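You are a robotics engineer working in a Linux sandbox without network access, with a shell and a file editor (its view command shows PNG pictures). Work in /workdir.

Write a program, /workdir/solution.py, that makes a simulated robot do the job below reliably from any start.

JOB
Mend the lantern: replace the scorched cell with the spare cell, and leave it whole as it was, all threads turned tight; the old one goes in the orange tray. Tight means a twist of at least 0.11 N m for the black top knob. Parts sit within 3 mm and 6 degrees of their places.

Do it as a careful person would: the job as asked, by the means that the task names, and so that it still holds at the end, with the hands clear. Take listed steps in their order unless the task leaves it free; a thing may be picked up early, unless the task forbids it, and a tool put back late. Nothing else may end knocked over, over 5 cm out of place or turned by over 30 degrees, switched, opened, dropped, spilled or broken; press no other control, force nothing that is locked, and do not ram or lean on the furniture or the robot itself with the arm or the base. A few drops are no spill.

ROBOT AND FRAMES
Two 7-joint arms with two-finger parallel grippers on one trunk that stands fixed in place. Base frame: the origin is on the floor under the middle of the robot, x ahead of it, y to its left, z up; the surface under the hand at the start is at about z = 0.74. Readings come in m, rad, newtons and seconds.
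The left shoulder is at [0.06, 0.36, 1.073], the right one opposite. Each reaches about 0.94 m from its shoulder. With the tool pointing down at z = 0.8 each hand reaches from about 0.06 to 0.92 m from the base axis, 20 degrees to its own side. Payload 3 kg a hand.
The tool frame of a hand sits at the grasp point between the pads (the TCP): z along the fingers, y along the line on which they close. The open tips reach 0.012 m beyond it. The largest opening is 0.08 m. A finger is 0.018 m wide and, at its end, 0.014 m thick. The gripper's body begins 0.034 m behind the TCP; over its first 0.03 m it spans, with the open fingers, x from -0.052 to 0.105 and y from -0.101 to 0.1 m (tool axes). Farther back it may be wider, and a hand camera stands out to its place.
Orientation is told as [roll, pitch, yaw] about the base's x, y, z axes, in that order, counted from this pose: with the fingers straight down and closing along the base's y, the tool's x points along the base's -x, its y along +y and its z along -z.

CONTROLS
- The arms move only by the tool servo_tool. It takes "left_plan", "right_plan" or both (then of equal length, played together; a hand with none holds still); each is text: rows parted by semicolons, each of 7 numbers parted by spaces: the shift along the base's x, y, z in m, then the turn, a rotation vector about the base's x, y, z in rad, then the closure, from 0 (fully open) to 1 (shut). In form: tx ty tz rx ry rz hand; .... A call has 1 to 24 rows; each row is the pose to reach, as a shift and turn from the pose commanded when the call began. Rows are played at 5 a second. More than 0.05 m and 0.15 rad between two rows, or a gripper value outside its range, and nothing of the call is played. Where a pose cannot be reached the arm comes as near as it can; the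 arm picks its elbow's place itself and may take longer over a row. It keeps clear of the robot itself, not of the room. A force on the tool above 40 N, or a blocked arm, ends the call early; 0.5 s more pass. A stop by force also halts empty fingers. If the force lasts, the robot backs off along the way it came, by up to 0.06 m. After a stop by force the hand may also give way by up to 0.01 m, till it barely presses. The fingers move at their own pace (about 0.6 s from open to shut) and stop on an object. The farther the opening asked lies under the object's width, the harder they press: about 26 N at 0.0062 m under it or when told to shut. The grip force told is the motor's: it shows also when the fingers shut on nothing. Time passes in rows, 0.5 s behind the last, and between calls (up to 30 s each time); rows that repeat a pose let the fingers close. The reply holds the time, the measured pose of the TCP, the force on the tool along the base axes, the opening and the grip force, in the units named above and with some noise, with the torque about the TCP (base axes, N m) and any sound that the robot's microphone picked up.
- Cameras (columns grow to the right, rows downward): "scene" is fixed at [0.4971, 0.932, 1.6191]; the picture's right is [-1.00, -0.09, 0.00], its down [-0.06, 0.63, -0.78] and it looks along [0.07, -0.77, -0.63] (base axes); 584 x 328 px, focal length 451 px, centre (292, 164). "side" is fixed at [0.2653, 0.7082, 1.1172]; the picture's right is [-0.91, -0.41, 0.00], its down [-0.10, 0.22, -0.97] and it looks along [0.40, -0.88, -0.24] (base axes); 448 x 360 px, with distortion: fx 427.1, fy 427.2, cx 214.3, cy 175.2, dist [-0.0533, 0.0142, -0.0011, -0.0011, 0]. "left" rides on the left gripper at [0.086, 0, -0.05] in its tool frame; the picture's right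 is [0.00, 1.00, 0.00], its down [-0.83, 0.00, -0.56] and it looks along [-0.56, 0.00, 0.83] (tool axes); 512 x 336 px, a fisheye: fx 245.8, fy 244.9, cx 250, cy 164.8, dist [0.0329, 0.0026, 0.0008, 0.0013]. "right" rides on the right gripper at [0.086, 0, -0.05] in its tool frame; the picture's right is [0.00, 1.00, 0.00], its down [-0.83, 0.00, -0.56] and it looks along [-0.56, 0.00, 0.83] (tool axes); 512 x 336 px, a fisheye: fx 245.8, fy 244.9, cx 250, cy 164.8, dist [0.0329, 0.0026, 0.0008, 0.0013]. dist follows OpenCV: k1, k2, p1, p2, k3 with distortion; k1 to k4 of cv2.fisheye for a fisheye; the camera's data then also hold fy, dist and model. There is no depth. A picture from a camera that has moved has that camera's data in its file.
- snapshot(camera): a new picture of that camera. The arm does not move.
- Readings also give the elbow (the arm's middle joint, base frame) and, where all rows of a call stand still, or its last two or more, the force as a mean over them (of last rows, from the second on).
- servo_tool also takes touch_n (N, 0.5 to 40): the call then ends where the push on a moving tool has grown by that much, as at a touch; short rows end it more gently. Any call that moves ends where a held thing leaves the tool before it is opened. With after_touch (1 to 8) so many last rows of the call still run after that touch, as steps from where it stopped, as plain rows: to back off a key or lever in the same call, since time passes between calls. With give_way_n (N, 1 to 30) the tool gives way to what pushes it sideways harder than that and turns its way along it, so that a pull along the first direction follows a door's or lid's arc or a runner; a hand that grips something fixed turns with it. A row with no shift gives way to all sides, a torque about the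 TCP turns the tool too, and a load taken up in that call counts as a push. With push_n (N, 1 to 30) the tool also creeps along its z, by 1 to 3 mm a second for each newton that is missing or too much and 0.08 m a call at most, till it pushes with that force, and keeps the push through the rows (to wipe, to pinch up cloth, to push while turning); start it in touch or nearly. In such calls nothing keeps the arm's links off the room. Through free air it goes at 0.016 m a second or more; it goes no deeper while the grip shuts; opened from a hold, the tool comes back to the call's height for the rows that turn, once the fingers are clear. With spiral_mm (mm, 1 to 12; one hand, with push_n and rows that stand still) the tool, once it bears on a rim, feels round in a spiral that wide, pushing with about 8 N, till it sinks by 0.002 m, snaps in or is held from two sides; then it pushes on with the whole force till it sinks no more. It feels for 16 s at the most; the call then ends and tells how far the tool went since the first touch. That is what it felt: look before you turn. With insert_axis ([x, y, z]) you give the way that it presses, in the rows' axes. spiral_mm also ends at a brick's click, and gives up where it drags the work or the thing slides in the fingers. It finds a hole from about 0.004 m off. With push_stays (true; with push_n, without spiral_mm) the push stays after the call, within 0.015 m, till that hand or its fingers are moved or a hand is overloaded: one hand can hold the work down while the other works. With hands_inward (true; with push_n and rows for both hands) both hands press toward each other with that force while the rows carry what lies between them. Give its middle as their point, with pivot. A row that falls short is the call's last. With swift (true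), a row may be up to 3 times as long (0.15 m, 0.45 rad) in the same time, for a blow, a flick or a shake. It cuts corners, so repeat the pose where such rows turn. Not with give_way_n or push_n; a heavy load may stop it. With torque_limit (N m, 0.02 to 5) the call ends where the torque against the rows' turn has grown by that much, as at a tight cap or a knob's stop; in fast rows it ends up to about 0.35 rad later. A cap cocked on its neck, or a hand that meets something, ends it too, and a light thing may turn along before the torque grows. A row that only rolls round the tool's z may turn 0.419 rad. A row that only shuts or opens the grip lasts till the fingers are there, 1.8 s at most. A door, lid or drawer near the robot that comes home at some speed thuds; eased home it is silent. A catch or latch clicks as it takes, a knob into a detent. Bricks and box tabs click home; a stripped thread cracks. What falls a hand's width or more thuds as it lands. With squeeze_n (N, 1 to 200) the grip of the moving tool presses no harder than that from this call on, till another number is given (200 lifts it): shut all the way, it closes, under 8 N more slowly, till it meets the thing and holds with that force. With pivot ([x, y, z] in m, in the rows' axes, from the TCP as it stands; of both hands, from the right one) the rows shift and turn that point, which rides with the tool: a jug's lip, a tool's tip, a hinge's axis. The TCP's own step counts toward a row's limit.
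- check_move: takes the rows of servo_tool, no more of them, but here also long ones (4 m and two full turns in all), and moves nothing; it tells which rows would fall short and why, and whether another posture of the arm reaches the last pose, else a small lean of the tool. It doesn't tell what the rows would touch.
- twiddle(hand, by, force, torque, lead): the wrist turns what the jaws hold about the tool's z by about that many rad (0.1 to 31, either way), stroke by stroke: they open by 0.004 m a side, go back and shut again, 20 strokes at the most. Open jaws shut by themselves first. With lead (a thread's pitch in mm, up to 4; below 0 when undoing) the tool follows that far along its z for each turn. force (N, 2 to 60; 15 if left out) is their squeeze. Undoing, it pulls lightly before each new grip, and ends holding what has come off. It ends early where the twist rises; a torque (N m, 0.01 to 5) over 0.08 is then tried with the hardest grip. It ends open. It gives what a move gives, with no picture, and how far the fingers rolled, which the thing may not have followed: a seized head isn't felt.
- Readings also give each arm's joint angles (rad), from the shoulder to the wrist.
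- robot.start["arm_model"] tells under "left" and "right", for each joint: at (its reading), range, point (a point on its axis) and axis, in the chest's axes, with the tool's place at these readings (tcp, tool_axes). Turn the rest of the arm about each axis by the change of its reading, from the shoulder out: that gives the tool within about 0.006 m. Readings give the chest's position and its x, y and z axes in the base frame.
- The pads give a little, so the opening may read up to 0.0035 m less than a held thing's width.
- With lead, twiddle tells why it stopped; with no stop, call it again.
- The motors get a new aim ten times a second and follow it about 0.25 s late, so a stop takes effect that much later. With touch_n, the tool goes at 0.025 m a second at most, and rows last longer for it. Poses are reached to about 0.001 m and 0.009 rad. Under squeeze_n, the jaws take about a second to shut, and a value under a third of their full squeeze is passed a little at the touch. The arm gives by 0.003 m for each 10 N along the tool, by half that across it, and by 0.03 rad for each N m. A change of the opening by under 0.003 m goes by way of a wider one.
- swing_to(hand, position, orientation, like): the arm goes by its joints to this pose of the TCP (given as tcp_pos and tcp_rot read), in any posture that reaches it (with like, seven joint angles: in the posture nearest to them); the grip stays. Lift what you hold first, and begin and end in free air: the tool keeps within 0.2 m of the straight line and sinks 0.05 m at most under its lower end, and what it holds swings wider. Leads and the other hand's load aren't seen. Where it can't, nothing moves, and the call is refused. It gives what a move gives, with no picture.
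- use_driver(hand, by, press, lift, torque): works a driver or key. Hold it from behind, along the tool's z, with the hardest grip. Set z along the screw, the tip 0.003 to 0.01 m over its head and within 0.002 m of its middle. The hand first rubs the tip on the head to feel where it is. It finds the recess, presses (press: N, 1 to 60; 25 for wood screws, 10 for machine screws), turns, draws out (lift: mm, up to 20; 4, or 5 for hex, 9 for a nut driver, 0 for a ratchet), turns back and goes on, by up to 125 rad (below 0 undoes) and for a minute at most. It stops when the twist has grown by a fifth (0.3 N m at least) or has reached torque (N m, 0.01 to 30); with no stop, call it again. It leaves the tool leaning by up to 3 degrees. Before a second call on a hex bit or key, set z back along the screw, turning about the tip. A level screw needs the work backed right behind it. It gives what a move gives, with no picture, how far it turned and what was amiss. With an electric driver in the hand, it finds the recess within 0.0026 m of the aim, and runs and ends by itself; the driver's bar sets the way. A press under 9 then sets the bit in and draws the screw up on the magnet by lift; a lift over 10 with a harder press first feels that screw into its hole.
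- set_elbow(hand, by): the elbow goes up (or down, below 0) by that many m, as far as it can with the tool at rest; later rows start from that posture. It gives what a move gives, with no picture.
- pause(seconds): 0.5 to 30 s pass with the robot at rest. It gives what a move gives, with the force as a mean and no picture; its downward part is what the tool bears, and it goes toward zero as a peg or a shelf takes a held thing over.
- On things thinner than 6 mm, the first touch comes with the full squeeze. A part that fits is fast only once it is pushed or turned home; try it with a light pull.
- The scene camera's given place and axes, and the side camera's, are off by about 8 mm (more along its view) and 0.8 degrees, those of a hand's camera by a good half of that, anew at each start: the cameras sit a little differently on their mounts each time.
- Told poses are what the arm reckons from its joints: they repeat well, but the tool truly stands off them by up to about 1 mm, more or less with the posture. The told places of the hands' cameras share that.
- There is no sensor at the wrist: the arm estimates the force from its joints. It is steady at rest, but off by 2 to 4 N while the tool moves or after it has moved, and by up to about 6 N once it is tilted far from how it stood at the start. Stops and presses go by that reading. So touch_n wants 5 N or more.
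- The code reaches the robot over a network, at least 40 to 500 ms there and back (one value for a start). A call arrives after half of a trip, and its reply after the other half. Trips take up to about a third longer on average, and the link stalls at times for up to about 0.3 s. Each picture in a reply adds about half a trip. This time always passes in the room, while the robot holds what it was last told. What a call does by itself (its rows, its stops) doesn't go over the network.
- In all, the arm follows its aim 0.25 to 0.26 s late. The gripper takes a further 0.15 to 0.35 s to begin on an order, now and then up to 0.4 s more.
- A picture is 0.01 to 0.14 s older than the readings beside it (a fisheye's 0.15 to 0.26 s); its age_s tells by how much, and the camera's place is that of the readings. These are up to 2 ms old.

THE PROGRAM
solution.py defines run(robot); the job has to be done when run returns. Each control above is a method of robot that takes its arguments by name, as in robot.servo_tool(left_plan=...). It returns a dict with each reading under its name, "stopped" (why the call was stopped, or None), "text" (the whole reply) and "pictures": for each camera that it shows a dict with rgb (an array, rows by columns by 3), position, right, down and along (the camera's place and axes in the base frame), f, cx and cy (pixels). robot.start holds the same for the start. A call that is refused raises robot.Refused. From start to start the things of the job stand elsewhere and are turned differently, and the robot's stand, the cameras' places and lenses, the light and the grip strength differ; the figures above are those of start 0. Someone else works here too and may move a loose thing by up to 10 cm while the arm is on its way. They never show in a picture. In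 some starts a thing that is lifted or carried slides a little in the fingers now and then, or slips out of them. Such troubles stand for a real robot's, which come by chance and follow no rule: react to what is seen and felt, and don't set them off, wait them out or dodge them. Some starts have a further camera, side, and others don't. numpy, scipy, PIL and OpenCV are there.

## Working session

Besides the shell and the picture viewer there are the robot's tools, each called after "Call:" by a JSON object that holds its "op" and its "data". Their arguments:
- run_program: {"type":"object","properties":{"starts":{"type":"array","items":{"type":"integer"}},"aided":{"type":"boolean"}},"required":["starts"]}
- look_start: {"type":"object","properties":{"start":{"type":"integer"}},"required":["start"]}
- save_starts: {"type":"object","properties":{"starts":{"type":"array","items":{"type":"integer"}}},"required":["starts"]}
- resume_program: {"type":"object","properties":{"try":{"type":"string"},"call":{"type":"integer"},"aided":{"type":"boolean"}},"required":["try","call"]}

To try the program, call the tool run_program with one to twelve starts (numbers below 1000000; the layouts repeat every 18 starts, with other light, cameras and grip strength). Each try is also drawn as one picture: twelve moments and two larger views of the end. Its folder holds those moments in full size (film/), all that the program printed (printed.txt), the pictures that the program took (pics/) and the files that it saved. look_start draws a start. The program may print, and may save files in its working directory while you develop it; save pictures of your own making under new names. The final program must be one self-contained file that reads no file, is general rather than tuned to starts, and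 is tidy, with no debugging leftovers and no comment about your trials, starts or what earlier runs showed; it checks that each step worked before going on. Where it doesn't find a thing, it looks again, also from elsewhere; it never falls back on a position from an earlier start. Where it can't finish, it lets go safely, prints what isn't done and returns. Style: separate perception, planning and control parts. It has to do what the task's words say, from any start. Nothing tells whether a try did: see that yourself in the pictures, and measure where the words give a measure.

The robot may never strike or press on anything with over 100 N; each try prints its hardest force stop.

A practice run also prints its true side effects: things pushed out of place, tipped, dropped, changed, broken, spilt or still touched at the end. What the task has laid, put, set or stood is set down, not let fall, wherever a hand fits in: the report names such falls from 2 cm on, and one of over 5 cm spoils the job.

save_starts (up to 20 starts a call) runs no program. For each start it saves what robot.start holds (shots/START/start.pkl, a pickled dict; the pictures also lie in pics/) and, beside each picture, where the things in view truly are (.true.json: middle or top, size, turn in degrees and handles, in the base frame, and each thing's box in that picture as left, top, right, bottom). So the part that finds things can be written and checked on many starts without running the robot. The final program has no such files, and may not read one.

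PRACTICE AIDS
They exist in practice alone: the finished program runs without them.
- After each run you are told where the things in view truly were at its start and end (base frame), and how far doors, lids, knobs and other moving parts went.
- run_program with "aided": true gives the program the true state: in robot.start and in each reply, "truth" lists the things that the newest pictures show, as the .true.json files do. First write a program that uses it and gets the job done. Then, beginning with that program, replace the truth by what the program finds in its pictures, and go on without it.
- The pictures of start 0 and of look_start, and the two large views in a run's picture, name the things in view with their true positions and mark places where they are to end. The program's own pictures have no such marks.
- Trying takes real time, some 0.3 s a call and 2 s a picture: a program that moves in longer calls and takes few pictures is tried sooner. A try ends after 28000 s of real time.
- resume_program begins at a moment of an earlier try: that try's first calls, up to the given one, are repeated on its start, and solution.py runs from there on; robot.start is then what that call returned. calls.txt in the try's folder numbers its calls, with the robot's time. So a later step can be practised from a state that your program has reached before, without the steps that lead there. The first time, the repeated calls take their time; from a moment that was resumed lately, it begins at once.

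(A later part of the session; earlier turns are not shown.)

```bash
cd /workdir && cat src/c_perception.py
```

```text
# ======================================================================================
# Perception
# ======================================================================================

TABLE_RGB = np.array([120.0, 112.0, 92.0])
# Shades of each colour: mean and spread of (red against green, blue against both, brightness), in logarithms.
PALETTE = [
    (GREEN, (-0.45, -0.11, 3.75), (0.11, 0.055, 0.38)),
    (GREEN, (-0.75, -0.13, 3.95), (0.12, 0.05, 0.3)),
    (WHITE, (0.0, -0.05, 4.85), (0.027, 0.05, 0.3)),
    (WHITE, (0.09, -0.8, 4.4), (0.04, 0.3, 0.3)),
    (GREY, (0.0, -0.03, 4.2), (0.03, 0.05, 0.2)),
    (DARK, (-0.02, 0.0, 3.45), (0.06, 0.08, 0.35)),
    (DARK, (0.11, -0.23, 3.45), (0.04, 0.08, 0.2)),
    (PURPLE, (0.29, 0.38, 4.05), (0.06, 0.11, 0.3)),
    (RED, (0.98, -0.58, 3.95), (0.16, 0.11, 0.33)),
    (BROWN, (0.25, -0.11, 3.75), (0.05, 0.045, 0.25)),
    (ORANGE, (0.68, -0.86, 4.1), (0.1, 0.15, 0.38)),
    (BARE, (0.064, -0.22, 4.65), (0.016, 0.022, 0.27)),
    (OTHER, (0.235, -0.53, 4.1), (0.035, 0.07, 0.3)),
]
SURE = 0.5  # the likeness from which a thing counts as seen
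WORK_AREA = np.array([[0.3, -0.8], [1.05, 0.6]])


def colour_features(rgb):
    logs = np.log(rgb + 6)
    return np.stack([logs[..., 0] - logs[..., 1], logs[..., 2] - logs[..., :2].mean(axis=-1), logs.mean(axis=-1)], -1)


def sample(image, pixels):
    """Values of an image at a 2-D array of pixel places."""
    pixels = pixels.astype(np.float32)
    return cv2.remap(image, pixels[..., 0], pixels[..., 1], cv2.INTER_LINEAR, borderMode=cv2.BORDER_REPLICATE)


class View:
    """A picture of a hand's fisheye camera, with the pose that the hand had."""

    def __init__(self, picture, hand, mount):
        self.hand = hand
        self.told = frame(picture['position'], np.column_stack([picture[key] for key in ('right', 'down', 'along')]))
        self.focal = np.array([picture['f'], picture['fy']])
        self.centre = np.array([picture['cx'], picture['cy']]) - 0.5
        self.distortion = np.array(picture['dist'])
        self.remount(mount)
        self.rgb = self.balanced(picture['rgb'].astype(np.float32))
        self.size = np.array(self.rgb.shape[1::-1])
        self.colours = self.classified(cv2.GaussianBlur(self.rgb, (0, 0), 0.7))

    def remount(self, mount):
        """Takes the camera's offset from its told pose: three shifts and three turns."""
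        self.pose = self.told @ nudge(mount)

    @staticmethod
    def balanced(rgb):
        """The picture with its colour cast and exposure taken from the table top."""
        pixels = rgb[::4, ::4].reshape(-1, 3)
        features = colour_features(pixels)
        table = colour_features(TABLE_RGB)
        for window in (0.12, 0.06):
            chosen = (np.abs(features - table) < (window, window, 0.6)).all(axis=1)
            if chosen.mean() < 0.03:
                return rgb
            table = np.median(features[chosen], axis=0)
        gain = TABLE_RGB / np.median(pixels[chosen], axis=0)
        return (rgb * gain / math.sqrt(gain.mean())).astype(np.float32)

    @staticmethod
    def classified(rgb):
        """For each colour of the palette, how likely each pixel is to have it."""
        features = colour_features(rgb)
        likelihood = np.zeros((HIDDEN, *rgb.shape[:2]), np.float32)
        likelihood[OTHER] = 0.5
        for colour, mean, spread in PALETTE:
            distance = (((features - np.float32(mean)) / np.float32(spread)) ** 2).sum(axis=-1)
            likelihood[colour] += (1 + distance / 6) ** -4.5 / np.prod(spread)
        likelihood /= likelihood.sum(axis=0)
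        likelihood[[WHITE, DARK]] += likelihood[GREY]  # white in the shade, or black with a sheen
        return likelihood

    def bend(self, angle):
        return angle * (1 + sum(k * angle ** (2 * i + 2) for i, k in enumerate(self.distortion)))

    def project(self, points):
        seen = carry(inverse(self.pose), points)
        angle = np.arctan2(np.linalg.norm(seen[..., :2], axis=-1, keepdims=True), seen[..., 2:])
        return self.centre + self.focal * self.bend(angle) * unit(seen[..., :2])

    def rays(self, pixels):
        bent = (pixels - self.centre) / self.focal
        angles = np.linspace(0, 1.8, 200)
        angle = np.interp(np.linalg.norm(bent, axis=-1, keepdims=True), self.bend(angles), angles)
        return np.concatenate([np.sin(angle) * unit(bent), np.cos(angle)], axis=-1) @ self.pose[:3, :3].T

    def ground(self, pixels, height):
        """Where the rays of these pixels come down to a height."""
        rays, eye = self.rays(pixels), self.pose[:3, 3]
        return eye + rays * (height - eye[2]) / np.minimum(rays[..., 2:], -0.05)

    def contains(self, pixels, margin=4):
        """Which pixel places lie in the picture and clear of its black corners."""
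        return (((pixels >= margin) & (pixels < self.size - margin)).all(axis=-1)
                & (np.linalg.norm(pixels - self.size / 2, axis=-1) < 0.53 * self.size[0]))

    def cast(self, things, pixels):
        """The solid and the colour that each pixel shows by the models; OTHER where there is none."""
        rays = self.rays(pixels)
        nearest = np.full(len(pixels), np.inf)
        solids, colours = np.full(len(pixels), None), np.full(len(pixels), OTHER)
        for thing in [thing for thing in things if thing.known] + [self.hand]:
            back = inverse(thing.pose)
            eye, turned_rays = carry(back, self.pose[:3, 3]), rays @ back[:3, :3].T
            for solid in thing.solids:
                distance = solid.hit(eye, turned_rays)
                nearer = distance < nearest
                nearest[nearer], solids[nearer], colours[nearer] = distance[nearer], solid, solid.colour
        colours[~self.contains(pixels)] = HIDDEN
        return solids, colours


class Edges:
    """The edges of a thing and of what rides on it: where the models put them, and where a view has them."""

    def __init__(self, view, things, thing, window):
        self.view = view
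        points, tangents, owners = self.outline(things, thing)
        pixels = view.project(points)
        along = unit(view.project(points + 1e-4 * tangents) - pixels)
        normals = along[:, ::-1] * (1, -1)
        offsets = np.array([-2.0, -0.3, 0.3, 2.0])
        solids, colours = (values.reshape(4, -1) for values in
                           view.cast(things, (pixels + offsets[:, None, None] * normals).reshape(-1, 2)))
        before, after = solids[1] == owners, solids[2] == owners
        visible = ((before != after) & (colours[0] == colours[1]) & (colours[1] != colours[2])
                   & (colours[2] == colours[3]) & (colours != HIDDEN).all(axis=0))
        normals[after] *= -1
        inner, outer = np.where(after, colours[2], colours[1]), np.where(after, colours[1], colours[2])
        self.expected = int(visible.sum())
        self.points, self.pixels, self.normals = np.zeros((0, 3)), np.zeros((0, 2)), np.zeros((0, 2))
        self.owners = owners[:0]
        if self.expected:
            pixels, normals = pixels[visible], normals[visible]
            shift, found = self.search(pixels, normals, inner[visible], outer[visible], window)
            self.points = carry(inverse(thing.pose), points[visible][found])
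            self.pixels, self.normals = (pixels + shift[:, None] * normals)[found], normals[found]
            self.owners = owners[visible][found]

    def outline(self, things, thing):
        eye = self.view.pose[:3, 3]
        spacing = np.linalg.norm(thing.position + 0.03 * thing.axis - eye) / 120
        points, tangents, owners = [], [], []
        for member in (other for other in things if other.rides_on(thing)):
            pose = member.pose
            for solid in member.solids:
                for curve, direction in solid.outline(carry(inverse(pose), eye), spacing):
                    points.append(carry(pose, curve))
                    tangents.append(direction @ pose[:3, :3].T)
                    owners += [solid] * len(curve)
        return np.vstack(points), np.vstack(tangents), np.array(owners)

    def search(self, pixels, normals, inner, outer, window):
        """How far along each normal the inner colour gives way to the outer one, and whether it does."""
        steps = np.arange(-window - 4, window + 4.1, 0.5)
        places = pixels[:, None] + steps[:, None] * normals[:, None]
        signal = np.zeros(places.shape[:2])
        for colour in set(inner) | set(outer) - {OTHER}:
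            signal += sample(self.view.colours[colour], places) * ((inner == colour) * 1.0 - (outer == colour))[:, None]
        signal[outer == OTHER] *= 2
        drop = ndimage.correlate1d(signal, np.r_[[0.2] * 5, 0, [-0.2] * 5], axis=1)[:, 8:-8]
        best = np.argmax(drop - 0.25 * np.abs(steps[8:-8]) / window, axis=1)
        rows = np.arange(len(best))
        profile = sample(self.view.rgb, places) ** 2.2 / 100 ** 1.2
        contrast = profile[rows, best + 3] - profile[rows, best + 13]
        slope = np.maximum(-np.gradient(np.einsum('nsc,nc->ns', profile, unit(contrast)), axis=1), 0) ** 2
        shift = steps[best + 8]
        for _ in range(3):
            weight = slope * np.exp(-((steps - shift[:, None]) / 1.6) ** 2) + 1e-9
            shift = (weight * steps).sum(axis=1) / weight.sum(axis=1)
        return shift, (drop[rows, best] > 0.6) & (np.linalg.norm(contrast, axis=1) > 3)

    def errors(self, pose):
        """Pixels from each edge that was found to the models' edge, with the thing at that pose."""
        return ((self.view.project(carry(pose, self.points)) - self.pixels) * self.normals).sum(axis=1)


def fit(view, things, thing, spread, axes=None, windows=(10, 5, 3, 2)):
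    """Moves a thing until its edges lie on those in the view, and returns them.

    The spread tells how far it may be off: three shifts and three turns, along the given axes.
    """
    anchor = frame(thing.position, axes)
    rest, twist = inverse(anchor) @ thing.pose, np.zeros(6)
    for window in windows:
        edges = Edges(view, things, thing, window)
        if len(edges.points) < 8:
            break
        twist = solve(lambda guess: edges.errors(anchor @ nudge(guess) @ rest), spread, 0.3 + window / 12, twist)
        thing.put(anchor @ nudge(twist) @ rest, thing.parent)
    return edges


def calibrate(views, things, thing):
    """The true mount of a camera, from its views of one thing on the table; the thing is placed too."""
    start = thing.pose
    spread = table_spread(thing)
    matches = []
    for view in views:
        view.remount(np.zeros(6))
        thing.put(start)
        slide(view, things, thing, 24)
        matches.append(fit(view, things, thing, (0.01, 0.01, 0.01, 0.02, 0.02, spread[5])))

    def place(guess):
        for each in views:
            each.remount(guess[:6])
        thing.put(frame(guess[6:9]) @ start @ nudge(np.r_[0, 0, 0, guess[9:]]))

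    def errors(guess):
        place(guess)
        return np.concatenate([edges.errors(thing.pose) for edges in matches])

    unknowns = np.zeros(12)
    for _ in range(3):
        unknowns = solve(errors, (0.005,) * 3 + (0.006,) * 3 + spread, 0.6, unknowns)
        place(unknowns)
        matches = [Edges(view, things, thing, 3) for view in views]
    return unknowns[:6]


def template(view, things, thing):
    """Pixels on a thing and in a band round it, with the colours that they should have."""
    members = [other for other in things if other.rides_on(thing)]
    corners = view.project(np.vstack([carry(member.pose, member.skin) for member in members]))
    low, high = np.maximum(corners.min(axis=0), -40), np.minimum(corners.max(axis=0), view.size + 40)
    step = max(1.0, math.sqrt(np.prod(np.maximum(high - low, 1)) / 900))
    grid = np.stack(np.meshgrid(*(np.arange(a - 4 * step, max(a, b) + 4 * step, step) for a, b in zip(low, high))), -1)
    solids, colours = view.cast(things, grid.reshape(-1, 2))
    own = {solid for member in members for solid in member.solids}
    inside = np.array([solid in own for solid in solids]).reshape(grid.shape[:2])
    colours = colours.reshape(inside.shape)
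    band = ndimage.binary_dilation(inside, iterations=3) & (colours == OTHER)
    inside &= colours != HIDDEN
    return grid[inside], colours[inside], grid[band]


def agreement(view, inside, colours, band, shifts):
    """For each shift of a template, the share of right colours on it less that of those colours round it."""
    def mean(image, pixels):
        return sample(image, shifts[:, None] + pixels).mean(axis=1) if len(pixels) else 0

    present = np.unique(colours)
    shares = np.array([(colours == colour).mean() for colour in present]) ** 0.5
    score = sum(share * mean(view.colours[colour], inside[colours == colour]) for colour, share in zip(present, shares))
    telling = present[present != WHITE]  # blurred borders look white
    return score / shares.sum() - 0.5 * mean(view.colours[telling].sum(axis=0), band)


def slide(view, things, thing, reach):
    """Slides a thing over the table to where its colours match best, by up to so many pixels."""
    inside, colours, band = template(view, things, thing)
    if len(inside) < 12:
        return 0.0
    steps = np.linspace(-reach, reach, 17)
    shifts = np.stack(np.meshgrid(steps, steps), -1).reshape(-1, 2)
    scores = agreement(view, inside, colours, band, shifts)
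    middle = thing.middle
    moved = view.ground(view.project(middle) + shifts[np.argmax(scores)], middle[2]) - middle
    thing.put(frame(moved) @ thing.pose, thing.parent)
    return scores.max()


def likeness(view, things, thing):
    """From 0 to 1: how well colours and edges of the view bear the thing out, where it is thought to be."""
    inside, colours, band = template(view, things, thing)
    edges = Edges(view, things, thing, 2)
    if len(inside) < 12 or edges.expected < 15:
        return 0.0
    sharp = np.count_nonzero(np.abs(edges.errors(thing.pose)) < 1.3) / edges.expected
    return math.sqrt(max(0.0, agreement(view, inside, colours, band, np.zeros((1, 2)))[0]) * sharp)


def table_spread(thing):
    """How a thing can move on the table; a round one that stands has no heading."""
    has_heading = not (isinstance(thing, Part) and (thing.upright or thing.upside_down))
    return 0.01, 0.01, 0.0004, 0, 0, 0.1 * has_heading


def resting(thing, pose):
    """The pose, raised or lowered till the thing lies on the table."""
    lowest = 0 if pose[2, 2] > 0.99 else (thing.skin @ pose[2, :3]).min()
    return frame(UP * (TABLE - lowest - pose[2, 3])) @ pose


def follow(view, things, thing):
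    """Measures a thing on the table near its last place; if it is not there, nothing changes."""
    before = thing.pose
    for reach in (0, 24):
        thing.put(resting(thing, before))
        if reach:
            slide(view, things, thing, reach)
        fit(view, things, thing, table_spread(thing))
        if likeness(view, things, thing) > SURE:
            return True
    thing.put(before)
    return False


def visibility(view, things, thing):
    """The share of a thing that is neither hidden nor out of the picture."""
    members = [other for other in things if other.rides_on(thing)]
    pixels = view.project(np.vstack([carry(member.pose, member.skin[::7]) for member in members]))
    own = {solid for member in members for solid in member.solids}
    solids, colours = view.cast(things, pixels)
    return np.mean([solid in own or colour == OTHER for solid, colour in zip(solids, colours)] & view.contains(pixels))


def blobs(view, things, thing, allowed):
    """Pixel places of the largest patches of a thing's colours that other things do not explain."""
    others = [other for other in things if not other.rides_on(thing)]
    grid = np.stack(np.meshgrid(*(np.arange(0.0, size, 2) for size in view.size)), -1)
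    colours = list({solid.colour for solid in thing.solids} - {WHITE})
    explained = view.cast(others, grid.reshape(-1, 2))[1].reshape(grid.shape[:2])
    chosen = ((sample(view.colours[colours].sum(axis=0), grid) > 0.5) & allowed(view.ground(grid, TABLE + 0.02))
              & ~ndimage.binary_dilation(np.isin(explained, colours + [HIDDEN])))
    patches, count = ndimage.label(ndimage.binary_opening(chosen, np.ones((2, 2))))
    ground = (sample(view.colours[BARE], grid) > 0.5) | (explained == ORANGE)
    ranked = []
    for patch in (patches == index + 1 for index in range(count)):
        around = ndimage.binary_dilation(patch, iterations=4) & ~patch
        if patch.sum() >= 6 and ground[around].mean() > 0.15:
            ranked.append((-patch.sum(), *grid[patch].mean(axis=0)))
    return [np.array(pixel) for _, *pixel in sorted(ranked)[:5]]


def find(view, things, thing, allowed):
    """Searches a view for a thing that rests on the table; if it is not there, nothing changes.

    The last argument tells for an array of points whether the thing may be there.
    """
    before = thing.parent, thing.local
    thing.put(frame())
    best = SURE, None
    for pixel in blobs(view, things, thing, allowed):
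        guesses = []
        for rest in thing.rests:
            axes = turned(*rest)
            middle = view.ground(pixel, TABLE + 0.015)
            thing.put(resting(thing, frame(middle - axes[:, 2] * thing.height / 2, axes)))
            slide(view, things, thing, 10 / np.linalg.norm(middle - view.pose[:3, 3]))
            odds = 1 if thing.upright else 0.85
            guesses.append((odds * slide(view, things, thing, 6), odds, thing.pose))
        for rough, odds, pose in sorted(guesses, key=lambda guess: -guess[0])[:3]:
            if rough > 0.25:
                thing.put(pose)
                fit(view, things, thing, table_spread(thing))
                if allowed(thing.middle):
                    best = max(best, (odds * likeness(view, things, thing), thing.pose), key=lambda found: found[0])
    thing.attach(*(before if best[1] is None else (None, best[1])))
    return best[1] is not None


def fit_held(view, things, part):
    """Measures how a part sits between the fingers; if it cannot be made out, nothing changes."""
    before = part.pose
    spread = 0.0015, 0.0005, 0.005, 0.002, 0.25 * part.height, 0
    for sag in (0, 0.005, 0.01, 0.015):
        part.put(frame(-sag * UP) @ before, part.parent)
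        fit(view, things, part, spread, view.hand.pose[:3, :3], windows=(12, 6, 3, 2))
        if likeness(view, things, part) > SURE:
            return True
    part.put(before, part.parent)
    return False




def largest_patch(mask, least_width):
    patches = ndimage.label(ndimage.binary_opening(mask, np.ones((least_width, least_width))))[0]
    return patches == 1 + np.argmax(np.bincount(patches.ravel(), minlength=2)[1:])


class TableMap:
    """Where the table is bare, and how high the things may be that stand on the rest of it."""
    STEP = 0.01
    CLUTTER_HEIGHT = 0.03
    LEAFLET_SLOPE = 1.7

    def __init__(self, views, things):
        xs, ys = (np.arange(low, high, self.STEP) for low, high in WORK_AREA.T)
        places = np.stack(np.meshgrid(xs, ys, [TABLE], indexing='ij'), -1)[:, :, 0]
        seen, bare, white = np.zeros((3, len(xs), len(ys)), bool)
        for view in views:
            pixels = view.project(places)
            shown = view.cast(things, pixels.reshape(-1, 2))[1].reshape(seen.shape) == OTHER
            seen |= shown
            bare |= shown & (sample(view.colours[BARE], pixels) > 0.5)
            white |= shown & (sample(view.colours[WHITE], pixels) > 0.5)
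        for thing in things:
            if thing.known:
                bare |= thing.distance(places) < 0.015
        corners = cv2.convexHull(np.argwhere(largest_patch(bare, 4))[:, ::-1].astype(np.int32))
        self.table = ndimage.binary_erosion(cv2.fillConvexPoly(np.zeros(seen.shape, np.uint8), corners, 1), iterations=3)
        paper = largest_patch(ndimage.binary_closing(white, np.ones((3, 3))) & ~bare & self.table, 3)
        leaflet = np.maximum.accumulate(paper, axis=0) & ~bare
        clutter = ndimage.binary_opening(seen & ~bare & self.table, np.ones((2, 2)))
        heights = np.maximum(self.CLUTTER_HEIGHT * clutter, self.LEAFLET_SLOPE * self.STEP * leaflet.cumsum(axis=0) * leaflet)
        self.points = (places + np.minimum(heights, 0.3)[..., None] * UP)[heights > 0]
        self.table &= ~leaflet
        self.room = self.STEP * ndimage.distance_transform_edt(np.pad(self.table & seen & (heights == 0), 1))[1:-1, 1:-1]

    def read(self, layer, points):
        cells = np.round((points[..., :2] - WORK_AREA[0]) / self.STEP).astype(int)
        inside = ((cells >= 0) & (cells < layer.shape)).all(axis=-1)
        cells = cells * inside[..., None]
        return layer[cells[..., 0], cells[..., 1]] * inside

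    def covers(self, points):
        return self.read(self.table, points)

    def room_at(self, points):
        """The distance to the table's edge, or to the nearest thing that has no model."""
        return self.read(self.room, points)


class Scene:
    """What is known of the things on the table."""

    def __init__(self):
        self.foot = Thing('lantern', foot_solids(), [(yaw, 0) for yaw in np.arange(18) * math.tau / 18])
        self.tray = Thing('tray', tray_solids(), [(yaw, 0) for yaw in np.arange(8) * math.pi / 8])
        self.knob = Part('knob', knob_solids(), 0.124 * UP, ROD_TOP - 0.124, 0.0155)
        self.hood = Part('hood', hood_solids(), FLOOR * UP, ROD_TOP - FLOOR, 0.095)
        self.deck = Part('lamp deck', deck_solids(), 0.079 * UP, ROD_TOP - 0.079, 0.024, fallen_tilt=2.06)
        self.old = Part('scorched cell', scorched_cell_solids(), None, SLEEVE_TOP - FLOOR, 0.051, CELL_LEAN)
        self.spare = Part('spare cell', good_cell_solids(), None, SLEEVE_TOP - FLOOR, 0.051, CELL_LEAN)
        self.parts = [self.knob, self.hood, self.deck, self.old, self.spare]
        self.cells = self.cells_in(SLOTS, unknown_cell_solids)
        self.map = None
        for part in (self.knob, self.hood, self.deck):
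            self.seat(part)

    @property
    def things(self):
        return [self.foot, self.tray] + self.parts + self.cells

    @property
    def loose(self):
        """The things whose place on the table is known."""
        return [thing for thing in self.things if thing.known and thing.parent is None]

    def cells_in(self, slots, solids):
        cells = [Thing('cell', solids()) for _ in slots]
        for cell, slot in zip(cells, slots):
            cell.attach(self.foot, frame(slot))
        return cells

    def seat(self, part, rise=0.0):
        part.attach(self.foot, frame(part.seat + rise * UP))

    def seated(self, part):
        return part.parent is self.foot

    def in_tray(self, part):
        return (np.abs(carry(inverse(self.tray.pose), part.middle)) < TRAY_SIZE * (0.5, 0.5, 2))[:2].all()

    def possible(self, points):
        """At which of these points a thing may be found."""
        if self.map:
            return self.map.covers(points)
        return ((points[..., :2] > WORK_AREA[0]) & (points[..., :2] < WORK_AREA[1])).all(axis=-1)

    def refresh(self, view):
        """Measures the loose things that the view shows well, also where they have been moved."""
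        for thing in self.loose:
            was = thing.middle
            if np.linalg.norm(was - view.pose[:3, 3]) < 0.4 and visibility(view, self.things, thing) > 0.6:
                if not follow(view, self.things, thing):
                    find(view, self.things, thing,
                         lambda points: self.possible(points) & (np.linalg.norm(points - was, axis=-1) < 0.15))

    def confirm(self, view, thing):
        """Measures a thing, and tells whether it is about where it was thought to be."""
        if thing.parent is None:
            return thing.known and follow(view, self.things, thing)
        return follow(view, self.things, thing.parent) and likeness(view, self.things, thing) > SURE

    def spot(self, view, thing):
        """Looks for a thing where it was, in its seat, and all over the table."""
        if self.confirm(view, thing):
            return True
        if thing in self.parts and thing.seat is not None and self.foot.known:
            before = thing.parent, thing.local
            for rise in (0, THREAD_LEAD * THREAD_ANGLE)[:1 + (thing is self.knob)]:
                self.seat(thing, rise)
                if not (thing is self.spare and self.seated(self.old)) and self.confirm(view, thing):
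                    return True
            thing.attach(*before)
        return find(view, self.things, thing, self.possible)

    def identify(self, view):
        """Tells whether the view shows two good cells and a scorched one, and notes which is which."""
        cells = self.cells_in(SLOTS, good_cell_solids)
        things = [self.foot] + cells
        scores = []
        for cell in cells:
            inside, colours, _ = template(view, things, cell)
            if len(inside) < 12:
                return False
            scores.append(agreement(view, inside, colours, inside[:0], np.zeros((1, 2)))[0])
        worst, second, _ = np.argsort(scores)
        if scores[worst] > 0.2 or scores[second] < 0.4:
            return False
        self.old.seat = self.spare.seat = SLOTS[worst]
        self.seat(self.old)
        self.cells = cells[:worst] + cells[worst + 1:]
        return True
```

```bash
cd /workdir && cat src/d_planning.py
```

```text
# ======================================================================================
# Planning
# ======================================================================================

SHOULDERS = {'right': np.array([0.06, -0.36, 1.073]), 'left': np.array([0.06, 0.36, 1.073])}
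HOMES = {'right': Stance(np.array([0.42, -0.44, 1.1]), 0.0), 'left': Stance(np.array([0.42, 0.44, 1.1]), 0.0)}
REACH = 0.712  # of the wrist joint, from the shoulder
ROLL_RANGE = 2.7  # either way from the middle of the last joint's range
LEANS = math.radians(-50), math.radians(40)  # beyond these the gripper's body meets the table
CRUISE = TABLE + 0.165  # above all the things
CARRY = TABLE + 0.04  # a part is carried this low, where nothing is in its way
MARGIN = 0.015
STROKE = 3.9
TIGHTENING_STROKE = 1.35


def other_side(side):
    return 'left' if side == 'right' else 'right'


def azimuth(side, point):
    return bearing(point - SHOULDERS[side])


def middle_yaw(side, point):
    """The yaw at which a hand over the point has its last joint in the middle of its range."""
    return azimuth(side, point) + (math.pi / 4 if side == 'right' else -math.pi / 4)


def unwound(side, stance):
    middle = middle_yaw(side, stance.position)
    return stance._replace(yaw=middle + wrap(stance.yaw - middle))


def wrist(side, stance):
    along = stance.pose[:3, 2]
    behind = stance.position - 0.207 * along
    inward = SHOULDERS[side] - behind
    return behind + 0.088 * unit(inward - along * (inward @ along))


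def slack(side, stance):
    """How much farther the arm could reach."""
    return REACH - np.linalg.norm(wrist(side, stance) - SHOULDERS[side])


def within_reach(side, stance):
    while slack(side, stance) < 0.01:
        stance = stance.shifted(-0.005 * heading(azimuth(side, stance.position)))
    return stance


def looking_at(side, point, turn, lean, distance):
    """A stance whose camera faces the point; the turn counts from the arm's own direction."""
    stance = Stance(point, azimuth(side, point) + turn, lean)
    return unwound(side, within_reach(side, stance.shifted(-stance.pose[:3, :3] @ (CAMERA + distance * GAZE))))


def upright_lean(part):
    """The lean at which the hand that holds a part has it upright."""
    return math.atan2(-part.local[0, 2], -part.local[2, 2])


def nearest(stances, stance):
    return min(stances, key=lambda other: np.linalg.norm(other.pose - stance.pose))


class Hull:
    """The room that a hand takes up, with its forearm and with what it holds."""

    def __init__(self, side, width, load=None):
        self.side = side
        self.pieces = [(np.eye(4), gripper_solids(width) + wrist_solids())]
        if load:
            self.pieces.append((load.local, load.solids))
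        self.skin = np.vstack([carry(local, solid.skin(0.01 if isinstance(solid, Cylinder) else 1))
                               for local, solids in self.pieces for solid in solids])

    def gaps(self, stance, points):
        """The distance of each point from it."""
        joint = wrist(self.side, stance)
        forearm = SHOULDERS[self.side] - joint
        share = np.clip((points - joint) @ forearm / (forearm @ forearm), 0, 1)
        gaps = [np.linalg.norm(points - joint - share[..., None] * forearm, axis=-1) - 0.07]
        for local, solids in self.pieces:
            inside = carry(inverse(stance.pose @ local), points)
            gaps += [solid.distance(inside) for solid in solids]
        return np.min(gaps, axis=0)

    def clearance(self, stance, points):
        close = np.linalg.norm(points - stance.position, axis=1) < 0.35
        return self.gaps(stance, points[close]).min(initial=1.0)

    def lowered_to(self, stance, floor):
        """The stance at the height where the hull's lowest point is on a floor."""
        return stance.shifted((floor - carry(stance.pose, self.skin)[:, 2].min()) * UP)


class Planner:
    """Chooses stances and routes from what is known of the scene; its lists have the best stance first."""

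    def __init__(self, scene):
        self.scene = scene

    def obstacles(self, ignored=()):
        roots = [thing for thing in self.scene.loose if thing not in ignored]
        points = [carry(thing.pose, thing.skin) for thing in self.scene.things if any(map(thing.rides_on, roots))]
        return np.vstack(points + [self.scene.map.points if self.scene.map else np.zeros((0, 3))])

    def ranked(self, hull, options, ignored=()):
        """Of (stance, drawback) pairs, the stances that are in reach and touch nothing."""
        points, scored = self.obstacles(ignored), []
        for stance, drawback in options:
            stance, spare_reach = unwound(hull.side, stance), slack(hull.side, stance)
            if spare_reach > 0 and abs(stance.yaw - middle_yaw(hull.side, stance.position)) < ROLL_RANGE:
                clearance = hull.clearance(stance, points)
                cramped = max(0, spare_reach - 0.33)
                if clearance > 0.002:
                    scored.append((drawback + cramped - min(clearance, 0.03), stance))
        return [stance for _, stance in sorted(scored, key=lambda option: option[0])]

    def route(self, hull, start, goal, floor):
        """Stances from over the start to over the goal that keep above a floor and clear of all things."""
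        points = self.obstacles()
        if floor < CRUISE:
            start = start.at_height(goal.position[2])
        path = [start] + [within_reach(hull.side, step) for step in start.steps_to(goal, 0.03)[:-1]] + [goal]
        heights = []
        for stance in path:
            height = max(stance.position[2], hull.lowered_to(stance, floor).position[2])
            while hull.clearance(stance.at_height(height), points) < MARGIN and height < 1.1:
                height += 0.005
            heights.append(height)
        return [stance.at_height(height) for stance, height in zip(path, ndimage.maximum_filter1d(heights, 3))]

    # ---- where to look from

    @staticmethod
    def surveys(side):
        outward = np.sign(SHOULDERS[side][1])
        return [Stance(np.array([0.56, outward * y, 1.1]), 0.0, -0.25) for y in (0.35, 0.0)]

    def lookouts(self, side, point):
        """Stances that show the table round a point from several sides, and then all of it."""
        point = np.array([*point[:2], TABLE + 0.03])
        return [looking_at(side, point, turn, lean, 0.27)
                for turn, lean in ((0, -0.15), (1.3, 0), (-1.3, 0), (math.pi, -0.3))] + self.surveys(side)

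    def calibration_views(self, side):
        top = self.scene.foot.position + ROD_TOP * UP
        slanted = [looking_at(side, top - 0.06 * UP, turn, lean, 0.2)
                   for turn, lean in ((-1.4, 0), (-0.2, -0.35), (0.9, 0.2), (1.8, -0.1))]
        return slanted + [within_reach(side, Stance(top, middle_yaw(side, top) + turn)) for turn in (2, 0, -2)]

    # ---- which arm

    def lantern_side(self):
        highest = Stance(self.scene.foot.position + (ROD_TOP + MARGIN + self.scene.hood.grip_height) * UP, 0)
        return 'right' if slack('right', highest) > 0 else 'left'

    def tray_side(self):
        return 'right' if slack('right', self.tray_stance('right')) > 0.005 else 'left'

    def tray_stance(self, side):
        """About how a hand stands when it lays a cell in the tray."""
        outward = azimuth(side, self.scene.tray.position)
        return Stance(self.scene.tray.position + 0.03 * UP - 0.018 * heading(outward), outward + math.pi, -CELL_LEAN)

    # ---- taking

    def opening(self, part):
        between_cells = part.lean and self.scene.seated(part)
        return min(0.08, part.grip_width + (0.014 if between_cells else 0.024))

    @staticmethod
    def standing_grasp(part, base, yaw):
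        return Stance(base + part.grip_height * UP - (0.003 if part.lean else 0) * heading(yaw), yaw, part.lean)

    def slot_yaw(self, slot):
        """A hand comes at a cell's slot from outside, facing the rod."""
        return self.scene.foot.yaw + bearing(slot) + math.pi

    def grasps(self, side, part, ignored=()):
        hull = Hull(side, self.opening(part))
        turns = np.radians(np.arange(-180, 180, 15))
        natural = azimuth(side, part.position)
        if part.lean and self.scene.seated(part):
            options = [(self.standing_grasp(part, part.position, self.slot_yaw(part.seat)), 0)]
        elif part.upright:
            options = [(self.standing_grasp(part, part.position, natural + turn), 0.005 * abs(turn)) for turn in turns]
        elif part.upside_down:
            options = [(Stance(part.grip_point, natural + turn, CELL_LEAN), 0.005 * abs(turn)) for turn in turns]
        else:  # the more the hand leans over its top end, the nearer to upright it can turn it
            options = [(Stance(part.grip_point, bearing(part.axis) + flip, lean), 0.02 * lean * math.cos(flip))
                       for flip in (0, math.pi) for lean in np.radians((-50, -25, 0, 20, 35))]
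        own = carry(part.pose, part.skin)
        options = [(stance.at_height(max(stance.position[2], hull.lowered_to(stance, TABLE + 0.002).position[2])), drawback)
                   for stance, drawback in options]
        return self.ranked(hull, [option for option in options if hull.clearance(option[0], own) > 0.001],
                           (part.parent or part, *ignored))

    def taker(self, part, side, ignored=()):
        """The arm that can take a part, that one if possible; None if neither can."""
        return next((each for each in (side, other_side(side)) if self.grasps(each, part, ignored)), None)

    def blocker(self, part):
        """A part that has to be moved before this one can be taken, or None."""
        return next((other for other in self.scene.loose if isinstance(other, Part) and other is not part
                     and self.taker(part, 'right', [other]) and self.taker(other, 'right')), None)

    # ---- setting down

    @staticmethod
    def setting(hull, part, spot, yaw, lean):
        """The stance that brings a held part down on a surface, with its middle over a spot."""
        stance = Stance(spot, yaw, lean)
        middle = carry(stance.pose @ part.local, part.height / 2 * UP)
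        return hull.lowered_to(stance.shifted(spot - middle), spot[2])

    def reserved(self):
        """The hulls and stances for which later steps need room."""
        scene, foot = self.scene, self.scene.foot
        side = self.lantern_side()
        needs = [(side, Stance(foot.position + 0.1 * UP, azimuth(side, foot.position)))]
        for part in (thing for thing in scene.loose if isinstance(thing, Part)):
            needs += [(side, grasp) for grasp in self.grasps(side, part)[:1]]
        if scene.old.parent is not scene.tray:
            needs.append((self.tray_side(), self.tray_stance(self.tray_side())))
        if not scene.seated(scene.spare):
            for slot in SLOTS if scene.spare.seat is None else [scene.spare.seat]:
                grasp = self.standing_grasp(scene.spare, carry(foot.pose, slot), self.slot_yaw(slot))
                needs += [(each, grasp) for each in {side, self.tray_side()} if slack(each, grasp) > 0]
        return [(Hull(each, 0.07), stance) for each, stance in needs]

    def parkings(self, side, part, taker):
        """Stances that set a held part down out of the way, where the taker can reach it."""
        lean = np.clip(upright_lean(part), *LEANS)
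        stands = abs(upright_lean(part) - lean) < part.righting_tilt
        turn = math.pi * (lean < -0.3)
        if not stands:  # it is laid with its top toward the taker, who can then stand it up
            way = np.sign(upright_lean(part))
            lean, turn = np.clip(upright_lean(part) - way * part.fallen_tilt, *LEANS), math.pi * (way > 0)
        radius = max(np.abs(part.skin[:, 0]).max(), 0 if stands else part.height / 2)
        spots = np.stack(np.meshgrid(np.arange(0.48, 0.8, 0.02), np.arange(-0.56, 0.3, 0.02), [TABLE]), -1).reshape(-1, 3)
        spots = spots[self.scene.map.room_at(spots) > radius + 0.03]
        column = Cylinder(HIDDEN, radius, 0, part.height).skin(0.025)
        gaps = np.min([hull.gaps(stance, spots[:, None] + column).min(axis=1) for hull, stance in self.reserved()], axis=0)
        hull, options = Hull(side, 2 * radius + 0.024, part), []
        for spot, gap in zip(spots, gaps):
            outward = azimuth(taker, spot)
            if 0.05 < slack(taker, self.standing_grasp(part, spot, outward)) < 0.33:
                detour = abs(np.linalg.norm(spot - self.scene.foot.position) - 0.17)
                options.append((self.setting(hull, part, spot, outward + turn, lean), 0.05 * detour + max(0, 0.03 - gap)))
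        return self.ranked(hull, options)

    def layings(self, side, cell):
        """Stances that lay a held cell in the tray."""
        tray, hull, options = self.scene.tray, Hull(side, 0.03, cell), []
        outward = azimuth(side, tray.position)
        for lean, turn, inward in itertools.product(np.radians(np.arange(-40, 36, 5)),
                                                    np.radians(np.arange(0, 360, 20)), (0, 0.012)):
            steepness = abs(abs(upright_lean(cell) - lean) - math.pi / 2)
            if steepness < 0.55:
                spot = tray.position + TRAY_FLOOR * UP - inward * heading(outward)
                options.append((self.setting(hull, cell, spot, outward + turn, lean), 0.02 * steepness + 0.2 * inward))
        return self.ranked(hull, options)

    def seatings(self, side, part):
        """Stances that hold a part in its seat, if possible turned the way it was."""
        foot, lean = self.scene.foot, upright_lean(part)
        if part.lean:
            yaws = [self.slot_yaw(part.seat)]
        elif part is self.scene.knob:
            yaws = [middle_yaw(side, foot.position) + 0.5]
        else:
            own_yaw = bearing((Stance(foot.position, 0, lean).pose @ part.local)[:3, 0])
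            yaws = [foot.yaw - own_yaw, azimuth(side, foot.position)]
        options = []
        for rank, yaw in enumerate(yaws):
            stance = Stance(carry(foot.pose, part.seat), yaw, lean)
            options.append((stance.shifted(-stance.pose[:3, :3] @ part.local[:3, 3]), 0.02 * rank))
        return self.ranked(Hull(side, 0.03), options, [foot])

    # ---- turning the knob

    def stroke_start(self, side, way):
        return middle_yaw(side, self.scene.foot.position) - way * STROKE / 2

    def tightening_start(self, side):
        """A yaw from which the camera has the lantern's handle in view for a whole stroke."""
        foot = self.scene.foot
        starts = middle_yaw(side, foot.position) + np.array([-1.0, 0.7, 2.4])
        return min(starts, key=lambda start: abs(wrap(start - TIGHTENING_STROKE / 2 - foot.yaw)))
```

```bash
cd /workdir && cat src/e_control.py; ls dev runs
```

```text
# ======================================================================================
# Control
# ======================================================================================

ROWS = 23  # in one call, before the repeated last one
HOVER = 0.05
TOUCH = 6  # N
TIGHT = 0.11  # N m
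ATTEMPTS = 8
HOPS = 0.0012 * np.array([(0, 0, 0), (1, 0, 0), (-1, 0, 0), (0, 1, 0), (0, -1, 0)])


class Mishap(Exception):
    """A step has gone wrong; it may be tried again."""


class Arm:
    """One arm, with its readings, its camera and what it holds."""

    def __init__(self, robot, side):
        self.robot, self.side = robot, side
        self.hand = Thing('hand', [])
        self.load = None
        self.mount = None  # of the camera, once it is calibrated
        self.closure = 0.0
        self.read(robot.start)

    def read(self, reply):
        position = np.array(reply[self.side + '_tcp_pos'], float)
        axes = Rotation.from_euler('xyz', reply[self.side + '_tcp_rot']).as_matrix() @ FINGERS_DOWN
        self.hand.put(frame(position, axes))
        self.stance = unwound(self.side, Stance(position, bearing(axes[:, 1]) - math.pi / 2, math.asin(-axes[2, 0])))
        self.width = reply[self.side + '_width']
        self.twist = reply[self.side + '_ft_torque'][2]

    @property
    def hull(self):
        return Hull(self.side, self.width, self.load)

    def look(self):
        picture = self.robot.snapshot(camera=self.side)['pictures'][self.side]
        gripper = Thing('gripper', gripper_solids(self.width))
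        gripper.put(self.hand.pose)
        return View(picture, gripper, np.zeros(6) if self.mount is None else self.mount)

    def send(self, tool, rows, **limits):
        plan = '; '.join(' '.join(f'{value:.5f}' for value in (*row, self.closure)) for row in rows)
        try:
            return tool(**{self.side + '_plan': plan}, **limits)
        except self.robot.Refused as refusal:
            raise Mishap(f'a move was refused: {refusal}') from refusal

    def play(self, rows, **limits):
        """Plays rows of a shift and a turn, and tells whether one of the limits ended them."""
        reply = self.send(self.robot.servo_tool, rows, **limits)
        self.read(reply)
        stopped = reply['stopped'] or ''
        if self.load and (self.width < 0.008 or 'left the tool' in stopped):
            lost, self.load = self.load, None
            lost.forget()
            raise Mishap(f'the {lost.name} has slipped out of the fingers')
        if stopped and not limits:
            raise Mishap(stopped)
        return bool(stopped)

    def rows_through(self, stances):
        rows, turn = [], np.zeros(3)
        for stance in stances:
            short = Rotation.from_matrix(stance.pose[:3, :3] @ self.hand.pose[:3, :3].T).as_rotvec()
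            turn = min(short, short - math.tau * unit(short), key=lambda way: np.linalg.norm(way - turn))
            rows.append([*(stance.position - self.stance.position), *turn])
        return rows

    def steps_along(self, path, stride):
        return [step for start, goal in zip([self.stance] + path, path) for step in start.steps_to(goal, stride)]

    def reaches(self, path):
        steps = self.steps_along(path, 0.03)
        chosen = np.unique(np.linspace(0, len(steps) - 1, ROWS + 1).round().astype(int))
        return 'fall short' not in self.send(self.robot.check_move, self.rows_through([steps[i] for i in chosen]))['text']

    def follow(self, path, stride=0.03):
        steps = self.steps_along(path, stride)
        for first in range(0, len(steps), ROWS):
            leg = steps[first:first + ROWS]
            self.play(self.rows_through(leg + leg[-1:]))
            if np.linalg.norm(self.stance.position - leg[-1].position) > 0.008:
                raise Mishap(f'the {self.side} arm has fallen short')

    def settle(self, goal):
        """Goes to a stance close by, exactly; what counts is the underside of its load."""
        point = self.load.local[:3, 3] if self.load else np.zeros(3)
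        self.follow([goal], 0.015)
        for _ in range(3):
            error = carry(goal.pose, point) - carry(self.hand.pose, point)
            if np.linalg.norm(error[:2]) < 0.0004 and abs(error[2]) < 0.001:
                break
            self.play([[*error, 0, 0, 0]])

    def rise(self, distance):
        self.follow([self.stance.shifted(distance * UP)], 0.015)

    def lower(self, height):
        """Goes straight down to a height, and tells whether it touched something on the way."""
        depth = self.stance.position[2] - height
        legs = math.ceil(depth / (ROWS * 0.003))
        for _ in range(legs):
            shifts = np.linspace(0, depth / legs, math.ceil(depth / legs / 0.003) + 1)[1:]
            if self.play([[0, 0, -shift, 0, 0, 0] for shift in (*shifts, shifts[-1])], touch_n=TOUCH):
                return True
        return False

    def roll(self, angle, press=0.0, rise=0.0):
        """Turns about the upright tool, pressed down by so much meanwhile, and ends so much higher."""
        angles = np.linspace(0, angle, math.ceil(abs(angle) / 0.4) + 1)
        self.play([[0, 0, -press, 0, 0, each] for each in angles] + [[0, 0, rise, 0, 0, angle]])

    def open(self, opening):
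        self.closure = 1 - min(opening, 0.08) / 0.08
        self.play([np.zeros(6)])

    def grip(self, part):
        self.open(0)
        if not -0.005 < self.width - part.grip_width < 0.003:
            raise Mishap(f'the fingers have missed the {part.name}')

    def take(self, part):
        """Notes that the part in the fingers now goes with the hand, midway between them."""
        across = self.hand.pose[:3, 1]
        part.put(frame(across * (across @ (self.stance.position - part.grip_point))) @ part.pose, self.hand)
        self.load = part

    def release(self):
        self.load = None
        if self.closure == 1:
            self.open(max(0.03, self.width + 0.012))


class Mender:
    """Does the job step by step, with one arm at work at a time."""

    def __init__(self, robot):
        self.arms = {side: Arm(robot, side) for side in SHOULDERS}
        self.arm = self.arms['left']
        self.scene = Scene()
        self.planner = Planner(self.scene)
        self.undone = 0.0  # how far the knob is turned from tight
        self.lantern_yaw = None  # as it was found

    def steps(self):
        scene = self.scene
        return [('find the things', self.survey),
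                ('take the knob off', partial(self.set_aside, scene.knob)),
                ('take the hood off', partial(self.set_aside, scene.hood)),
                ('take the lamp deck off', partial(self.set_aside, scene.deck)),
                ('tell which cell is scorched', self.identify),
                ('lay the scorched cell in the tray', self.dispose),
                ('put the spare cell in', partial(self.put_in, scene.spare)),
                ('put the lamp deck back', partial(self.put_in, scene.deck)),
                ('put the hood back', partial(self.put_in, scene.hood)),
                ('screw the knob tight', self.screw_on),
                ('leave the lantern facing as it did', self.straighten),
                ('check the work', self.inspect)]

    def attempt(self, step):
        """Tries a step until it works, each time with an empty hand; tells whether it did."""
        for _ in range(ATTEMPTS):
            try:
                self.empty_hand()
                step()
                return True
            except Mishap as mishap:
                print(f'Trouble: {mishap}.')
        return False

    def empty_hand(self):
        if self.arm.load:
            self.park(self.arm.load, self.arm.side)
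        self.arm.release()

    def retire(self):
        """Lets go of what is still held, and takes the hand away."""
        with suppress(Mishap):
            self.empty_hand()
        with suppress(Mishap):
            if self.arm.load:
                self.arm.lower(TABLE)
            self.arm.release()
            self.arm.rise(HOVER)
            self.travel(HOMES[self.arm.side])

    # ---- moving

    def route(self, goal, floor):
        return self.planner.route(self.arm.hull, self.arm.stance, goal, floor)

    def travel(self, goal, floor=CRUISE):
        """Brings the hand over a stance, as near to it as is safe."""
        self.arm.follow(self.route(goal, floor))

    def use(self, side):
        if side != self.arm.side:
            self.travel(HOMES[self.arm.side])
            self.arm = self.arms[side]

    def approach(self, goals, floor):
        """Brings the hand over the first goal that it can reach, with that goal in view, and returns it."""
        for goal in goals[:30]:
            path = self.route(goal._replace(lean=min(goal.lean, 0.3)), floor)
            if self.arm.reaches(path + [path[-1]._replace(lean=goal.lean), goal]):
                self.arm.follow(path)
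                return goal
        raise Mishap(f'the {self.arm.side} arm has no way there')

    def close_in(self, plan, thing, gap=None, opening=None):
        """Brings the hand over the best stance of a plan, and returns that stance.

        It looks at the thing on arrival and, if a gap is given, again from that close.
        """
        floor = CARRY if self.arm.load else CRUISE
        for _ in range(4):
            goal = self.approach(plan(), floor)
            if not self.check(thing):
                continue
            goal = nearest(plan() or [goal], goal)
            if opening:
                self.arm.open(opening)
            self.travel(goal, floor)
            if gap is None:
                return goal
            if not self.arm.lower(goal.position[2] + gap) and self.check(thing):
                return nearest(plan() or [goal], goal)
        raise Mishap('things are not where they were seen')

    # ---- looking

    def views_from(self, stances):
        for stance in stances:
            path = self.route(stance, CRUISE)
            if self.arm.reaches(path):
                self.arm.follow(path)
                yield self.arm.look()

    def check(self, thing):
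        """Measures all that is in view, and tells whether it is where it was; a missing thing is searched for."""
        before = {other: other.middle for other in self.scene.loose}
        view = self.arm.look()
        if self.arm.load:
            fit_held(view, self.scene.things, self.arm.load)
        self.scene.refresh(view)
        if thing and not self.scene.confirm(view, thing):
            self.search(thing)
            return False
        return all(np.linalg.norm(other.middle - was) < 0.012 for other, was in before.items())

    def search(self, thing):
        near = thing.middle if thing.known else self.arm.stance.position
        for side in [self.arm.side] if self.arm.load else [self.arm.side, other_side(self.arm.side)]:
            self.use(side)
            for view in self.views_from(self.planner.lookouts(side, near)):
                self.scene.refresh(view)
                if self.scene.spot(view, thing):
                    return
        raise Mishap(f'the {thing.name} is not to be seen')

    def locate(self, thing):
        if not thing.known:
            self.search(thing)

    def calibrate(self):
        """Finds the true mount of the working arm's camera, and returns the views that it took."""
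        scene = self.scene
        views = list(self.views_from(self.planner.calibration_views(self.arm.side)))
        mount = calibrate(views, scene.things, scene.foot) if len(views) > 3 else None
        if mount is None or sum(likeness(view, scene.things, scene.foot) < SURE for view in views) > 1:
            self.search(scene.foot)
            raise Mishap('the views of the lantern do not agree')
        self.arm.mount = mount
        return views

    def survey(self):
        scene = self.scene
        self.use('right')
        views = list(self.views_from(self.planner.surveys('right')))
        if not any(scene.spot(view, scene.foot) for view in views):
            self.search(scene.foot)
        self.use('right')
        scene.map = TableMap(views, scene.things)
        close_views = self.calibrate()
        self.lantern_yaw = scene.foot.yaw
        for view in views:
            view.remount(self.arm.mount)
        views += close_views
        for thing in (scene.tray, scene.spare):
            if not any(scene.spot(view, thing) for view in views):
                self.search(thing)
        scene.map = TableMap(views, scene.things)

    def identify(self):
        scene = self.scene
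        for view in self.views_from(self.planner.lookouts(self.arm.side, scene.foot.position)):
            if scene.spot(view, scene.foot) and scene.identify(view):
                return
        raise Mishap('no cell looks scorched')

    # ---- taking and setting down

    def reach_round(self, part, plan):
        """Brings the open fingers round a part, in the best stance of a plan."""
        if self.arm.mount is None:
            self.calibrate()
        grasp = self.close_in(plan, part, HOVER, self.planner.opening(part))
        self.arm.settle(grasp.shifted(HOVER * UP))
        self.arm.lower(grasp.position[2])
        if self.arm.stance.position[2] > grasp.position[2] + 0.004:
            raise Mishap(f'the fingers have met something over the {part.name}')
        self.arm.settle(grasp)

    def pick(self, part):
        if part is self.scene.knob and self.scene.seated(part):
            self.unscrew()
        else:
            self.reach_round(part, partial(self.planner.grasps, self.arm.side, part))
            self.arm.grip(part)
            self.arm.take(part)
        self.arm.follow(self.route(self.arm.stance, CARRY)[-1:], 0.015)
        self.check(None)

    def fetch(self, part, side, upright):
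        """Ends with the part in that hand and, if asked, gripped as it stood; it may be set down on the way."""
        for _ in range(5):
            self.locate(part)
            taker = self.planner.taker(part, side)
            if taker is None:
                self.clear_way(part)
                continue
            self.use(taker)
            self.pick(part)
            if taker == side and not (upright and abs(upright_lean(part) - part.lean) > 0.07 or upright and not self.stood):
                return
            self.park(part, side)
        raise Mishap(f'the {part.name} is hard to get hold of')
dev:
base.py
colours.pkl
data.py
dims.json
dims.py
dims_a.json
dims_b.json
e1.py
e2.py
e3.py
e4.py
e5.py
e6.py
e7.py
e8.py
e9.py
mounts.pkl
mounts6.pkl
mounts_a.pkl
mounts_b.pkl
q1.py
q2.py
q3.py
scene.py
slides.py
t1.py
t2.py
t3.py
t4.py
t5.py
t6.py
t7.py
zoom.py

runs:
002_start5
003_start5
004_start5
005_start5
006_start5
007_start5
008_start5
009_start5
010_start5
011_start5
012_start5
013_start5
014_start0
014_start9
015_start1
015_start10
015_start11
015_start12
015_start13
015_start14
015_start2
015_start3
015_start4
015_start6
015_start7
015_start8
016_start14
016_start15
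016_start16
016_start17
016_start18
016_start19
016_start20
016_start21
016_start25
016_start4
016_start5
016_start6
017_start0
```

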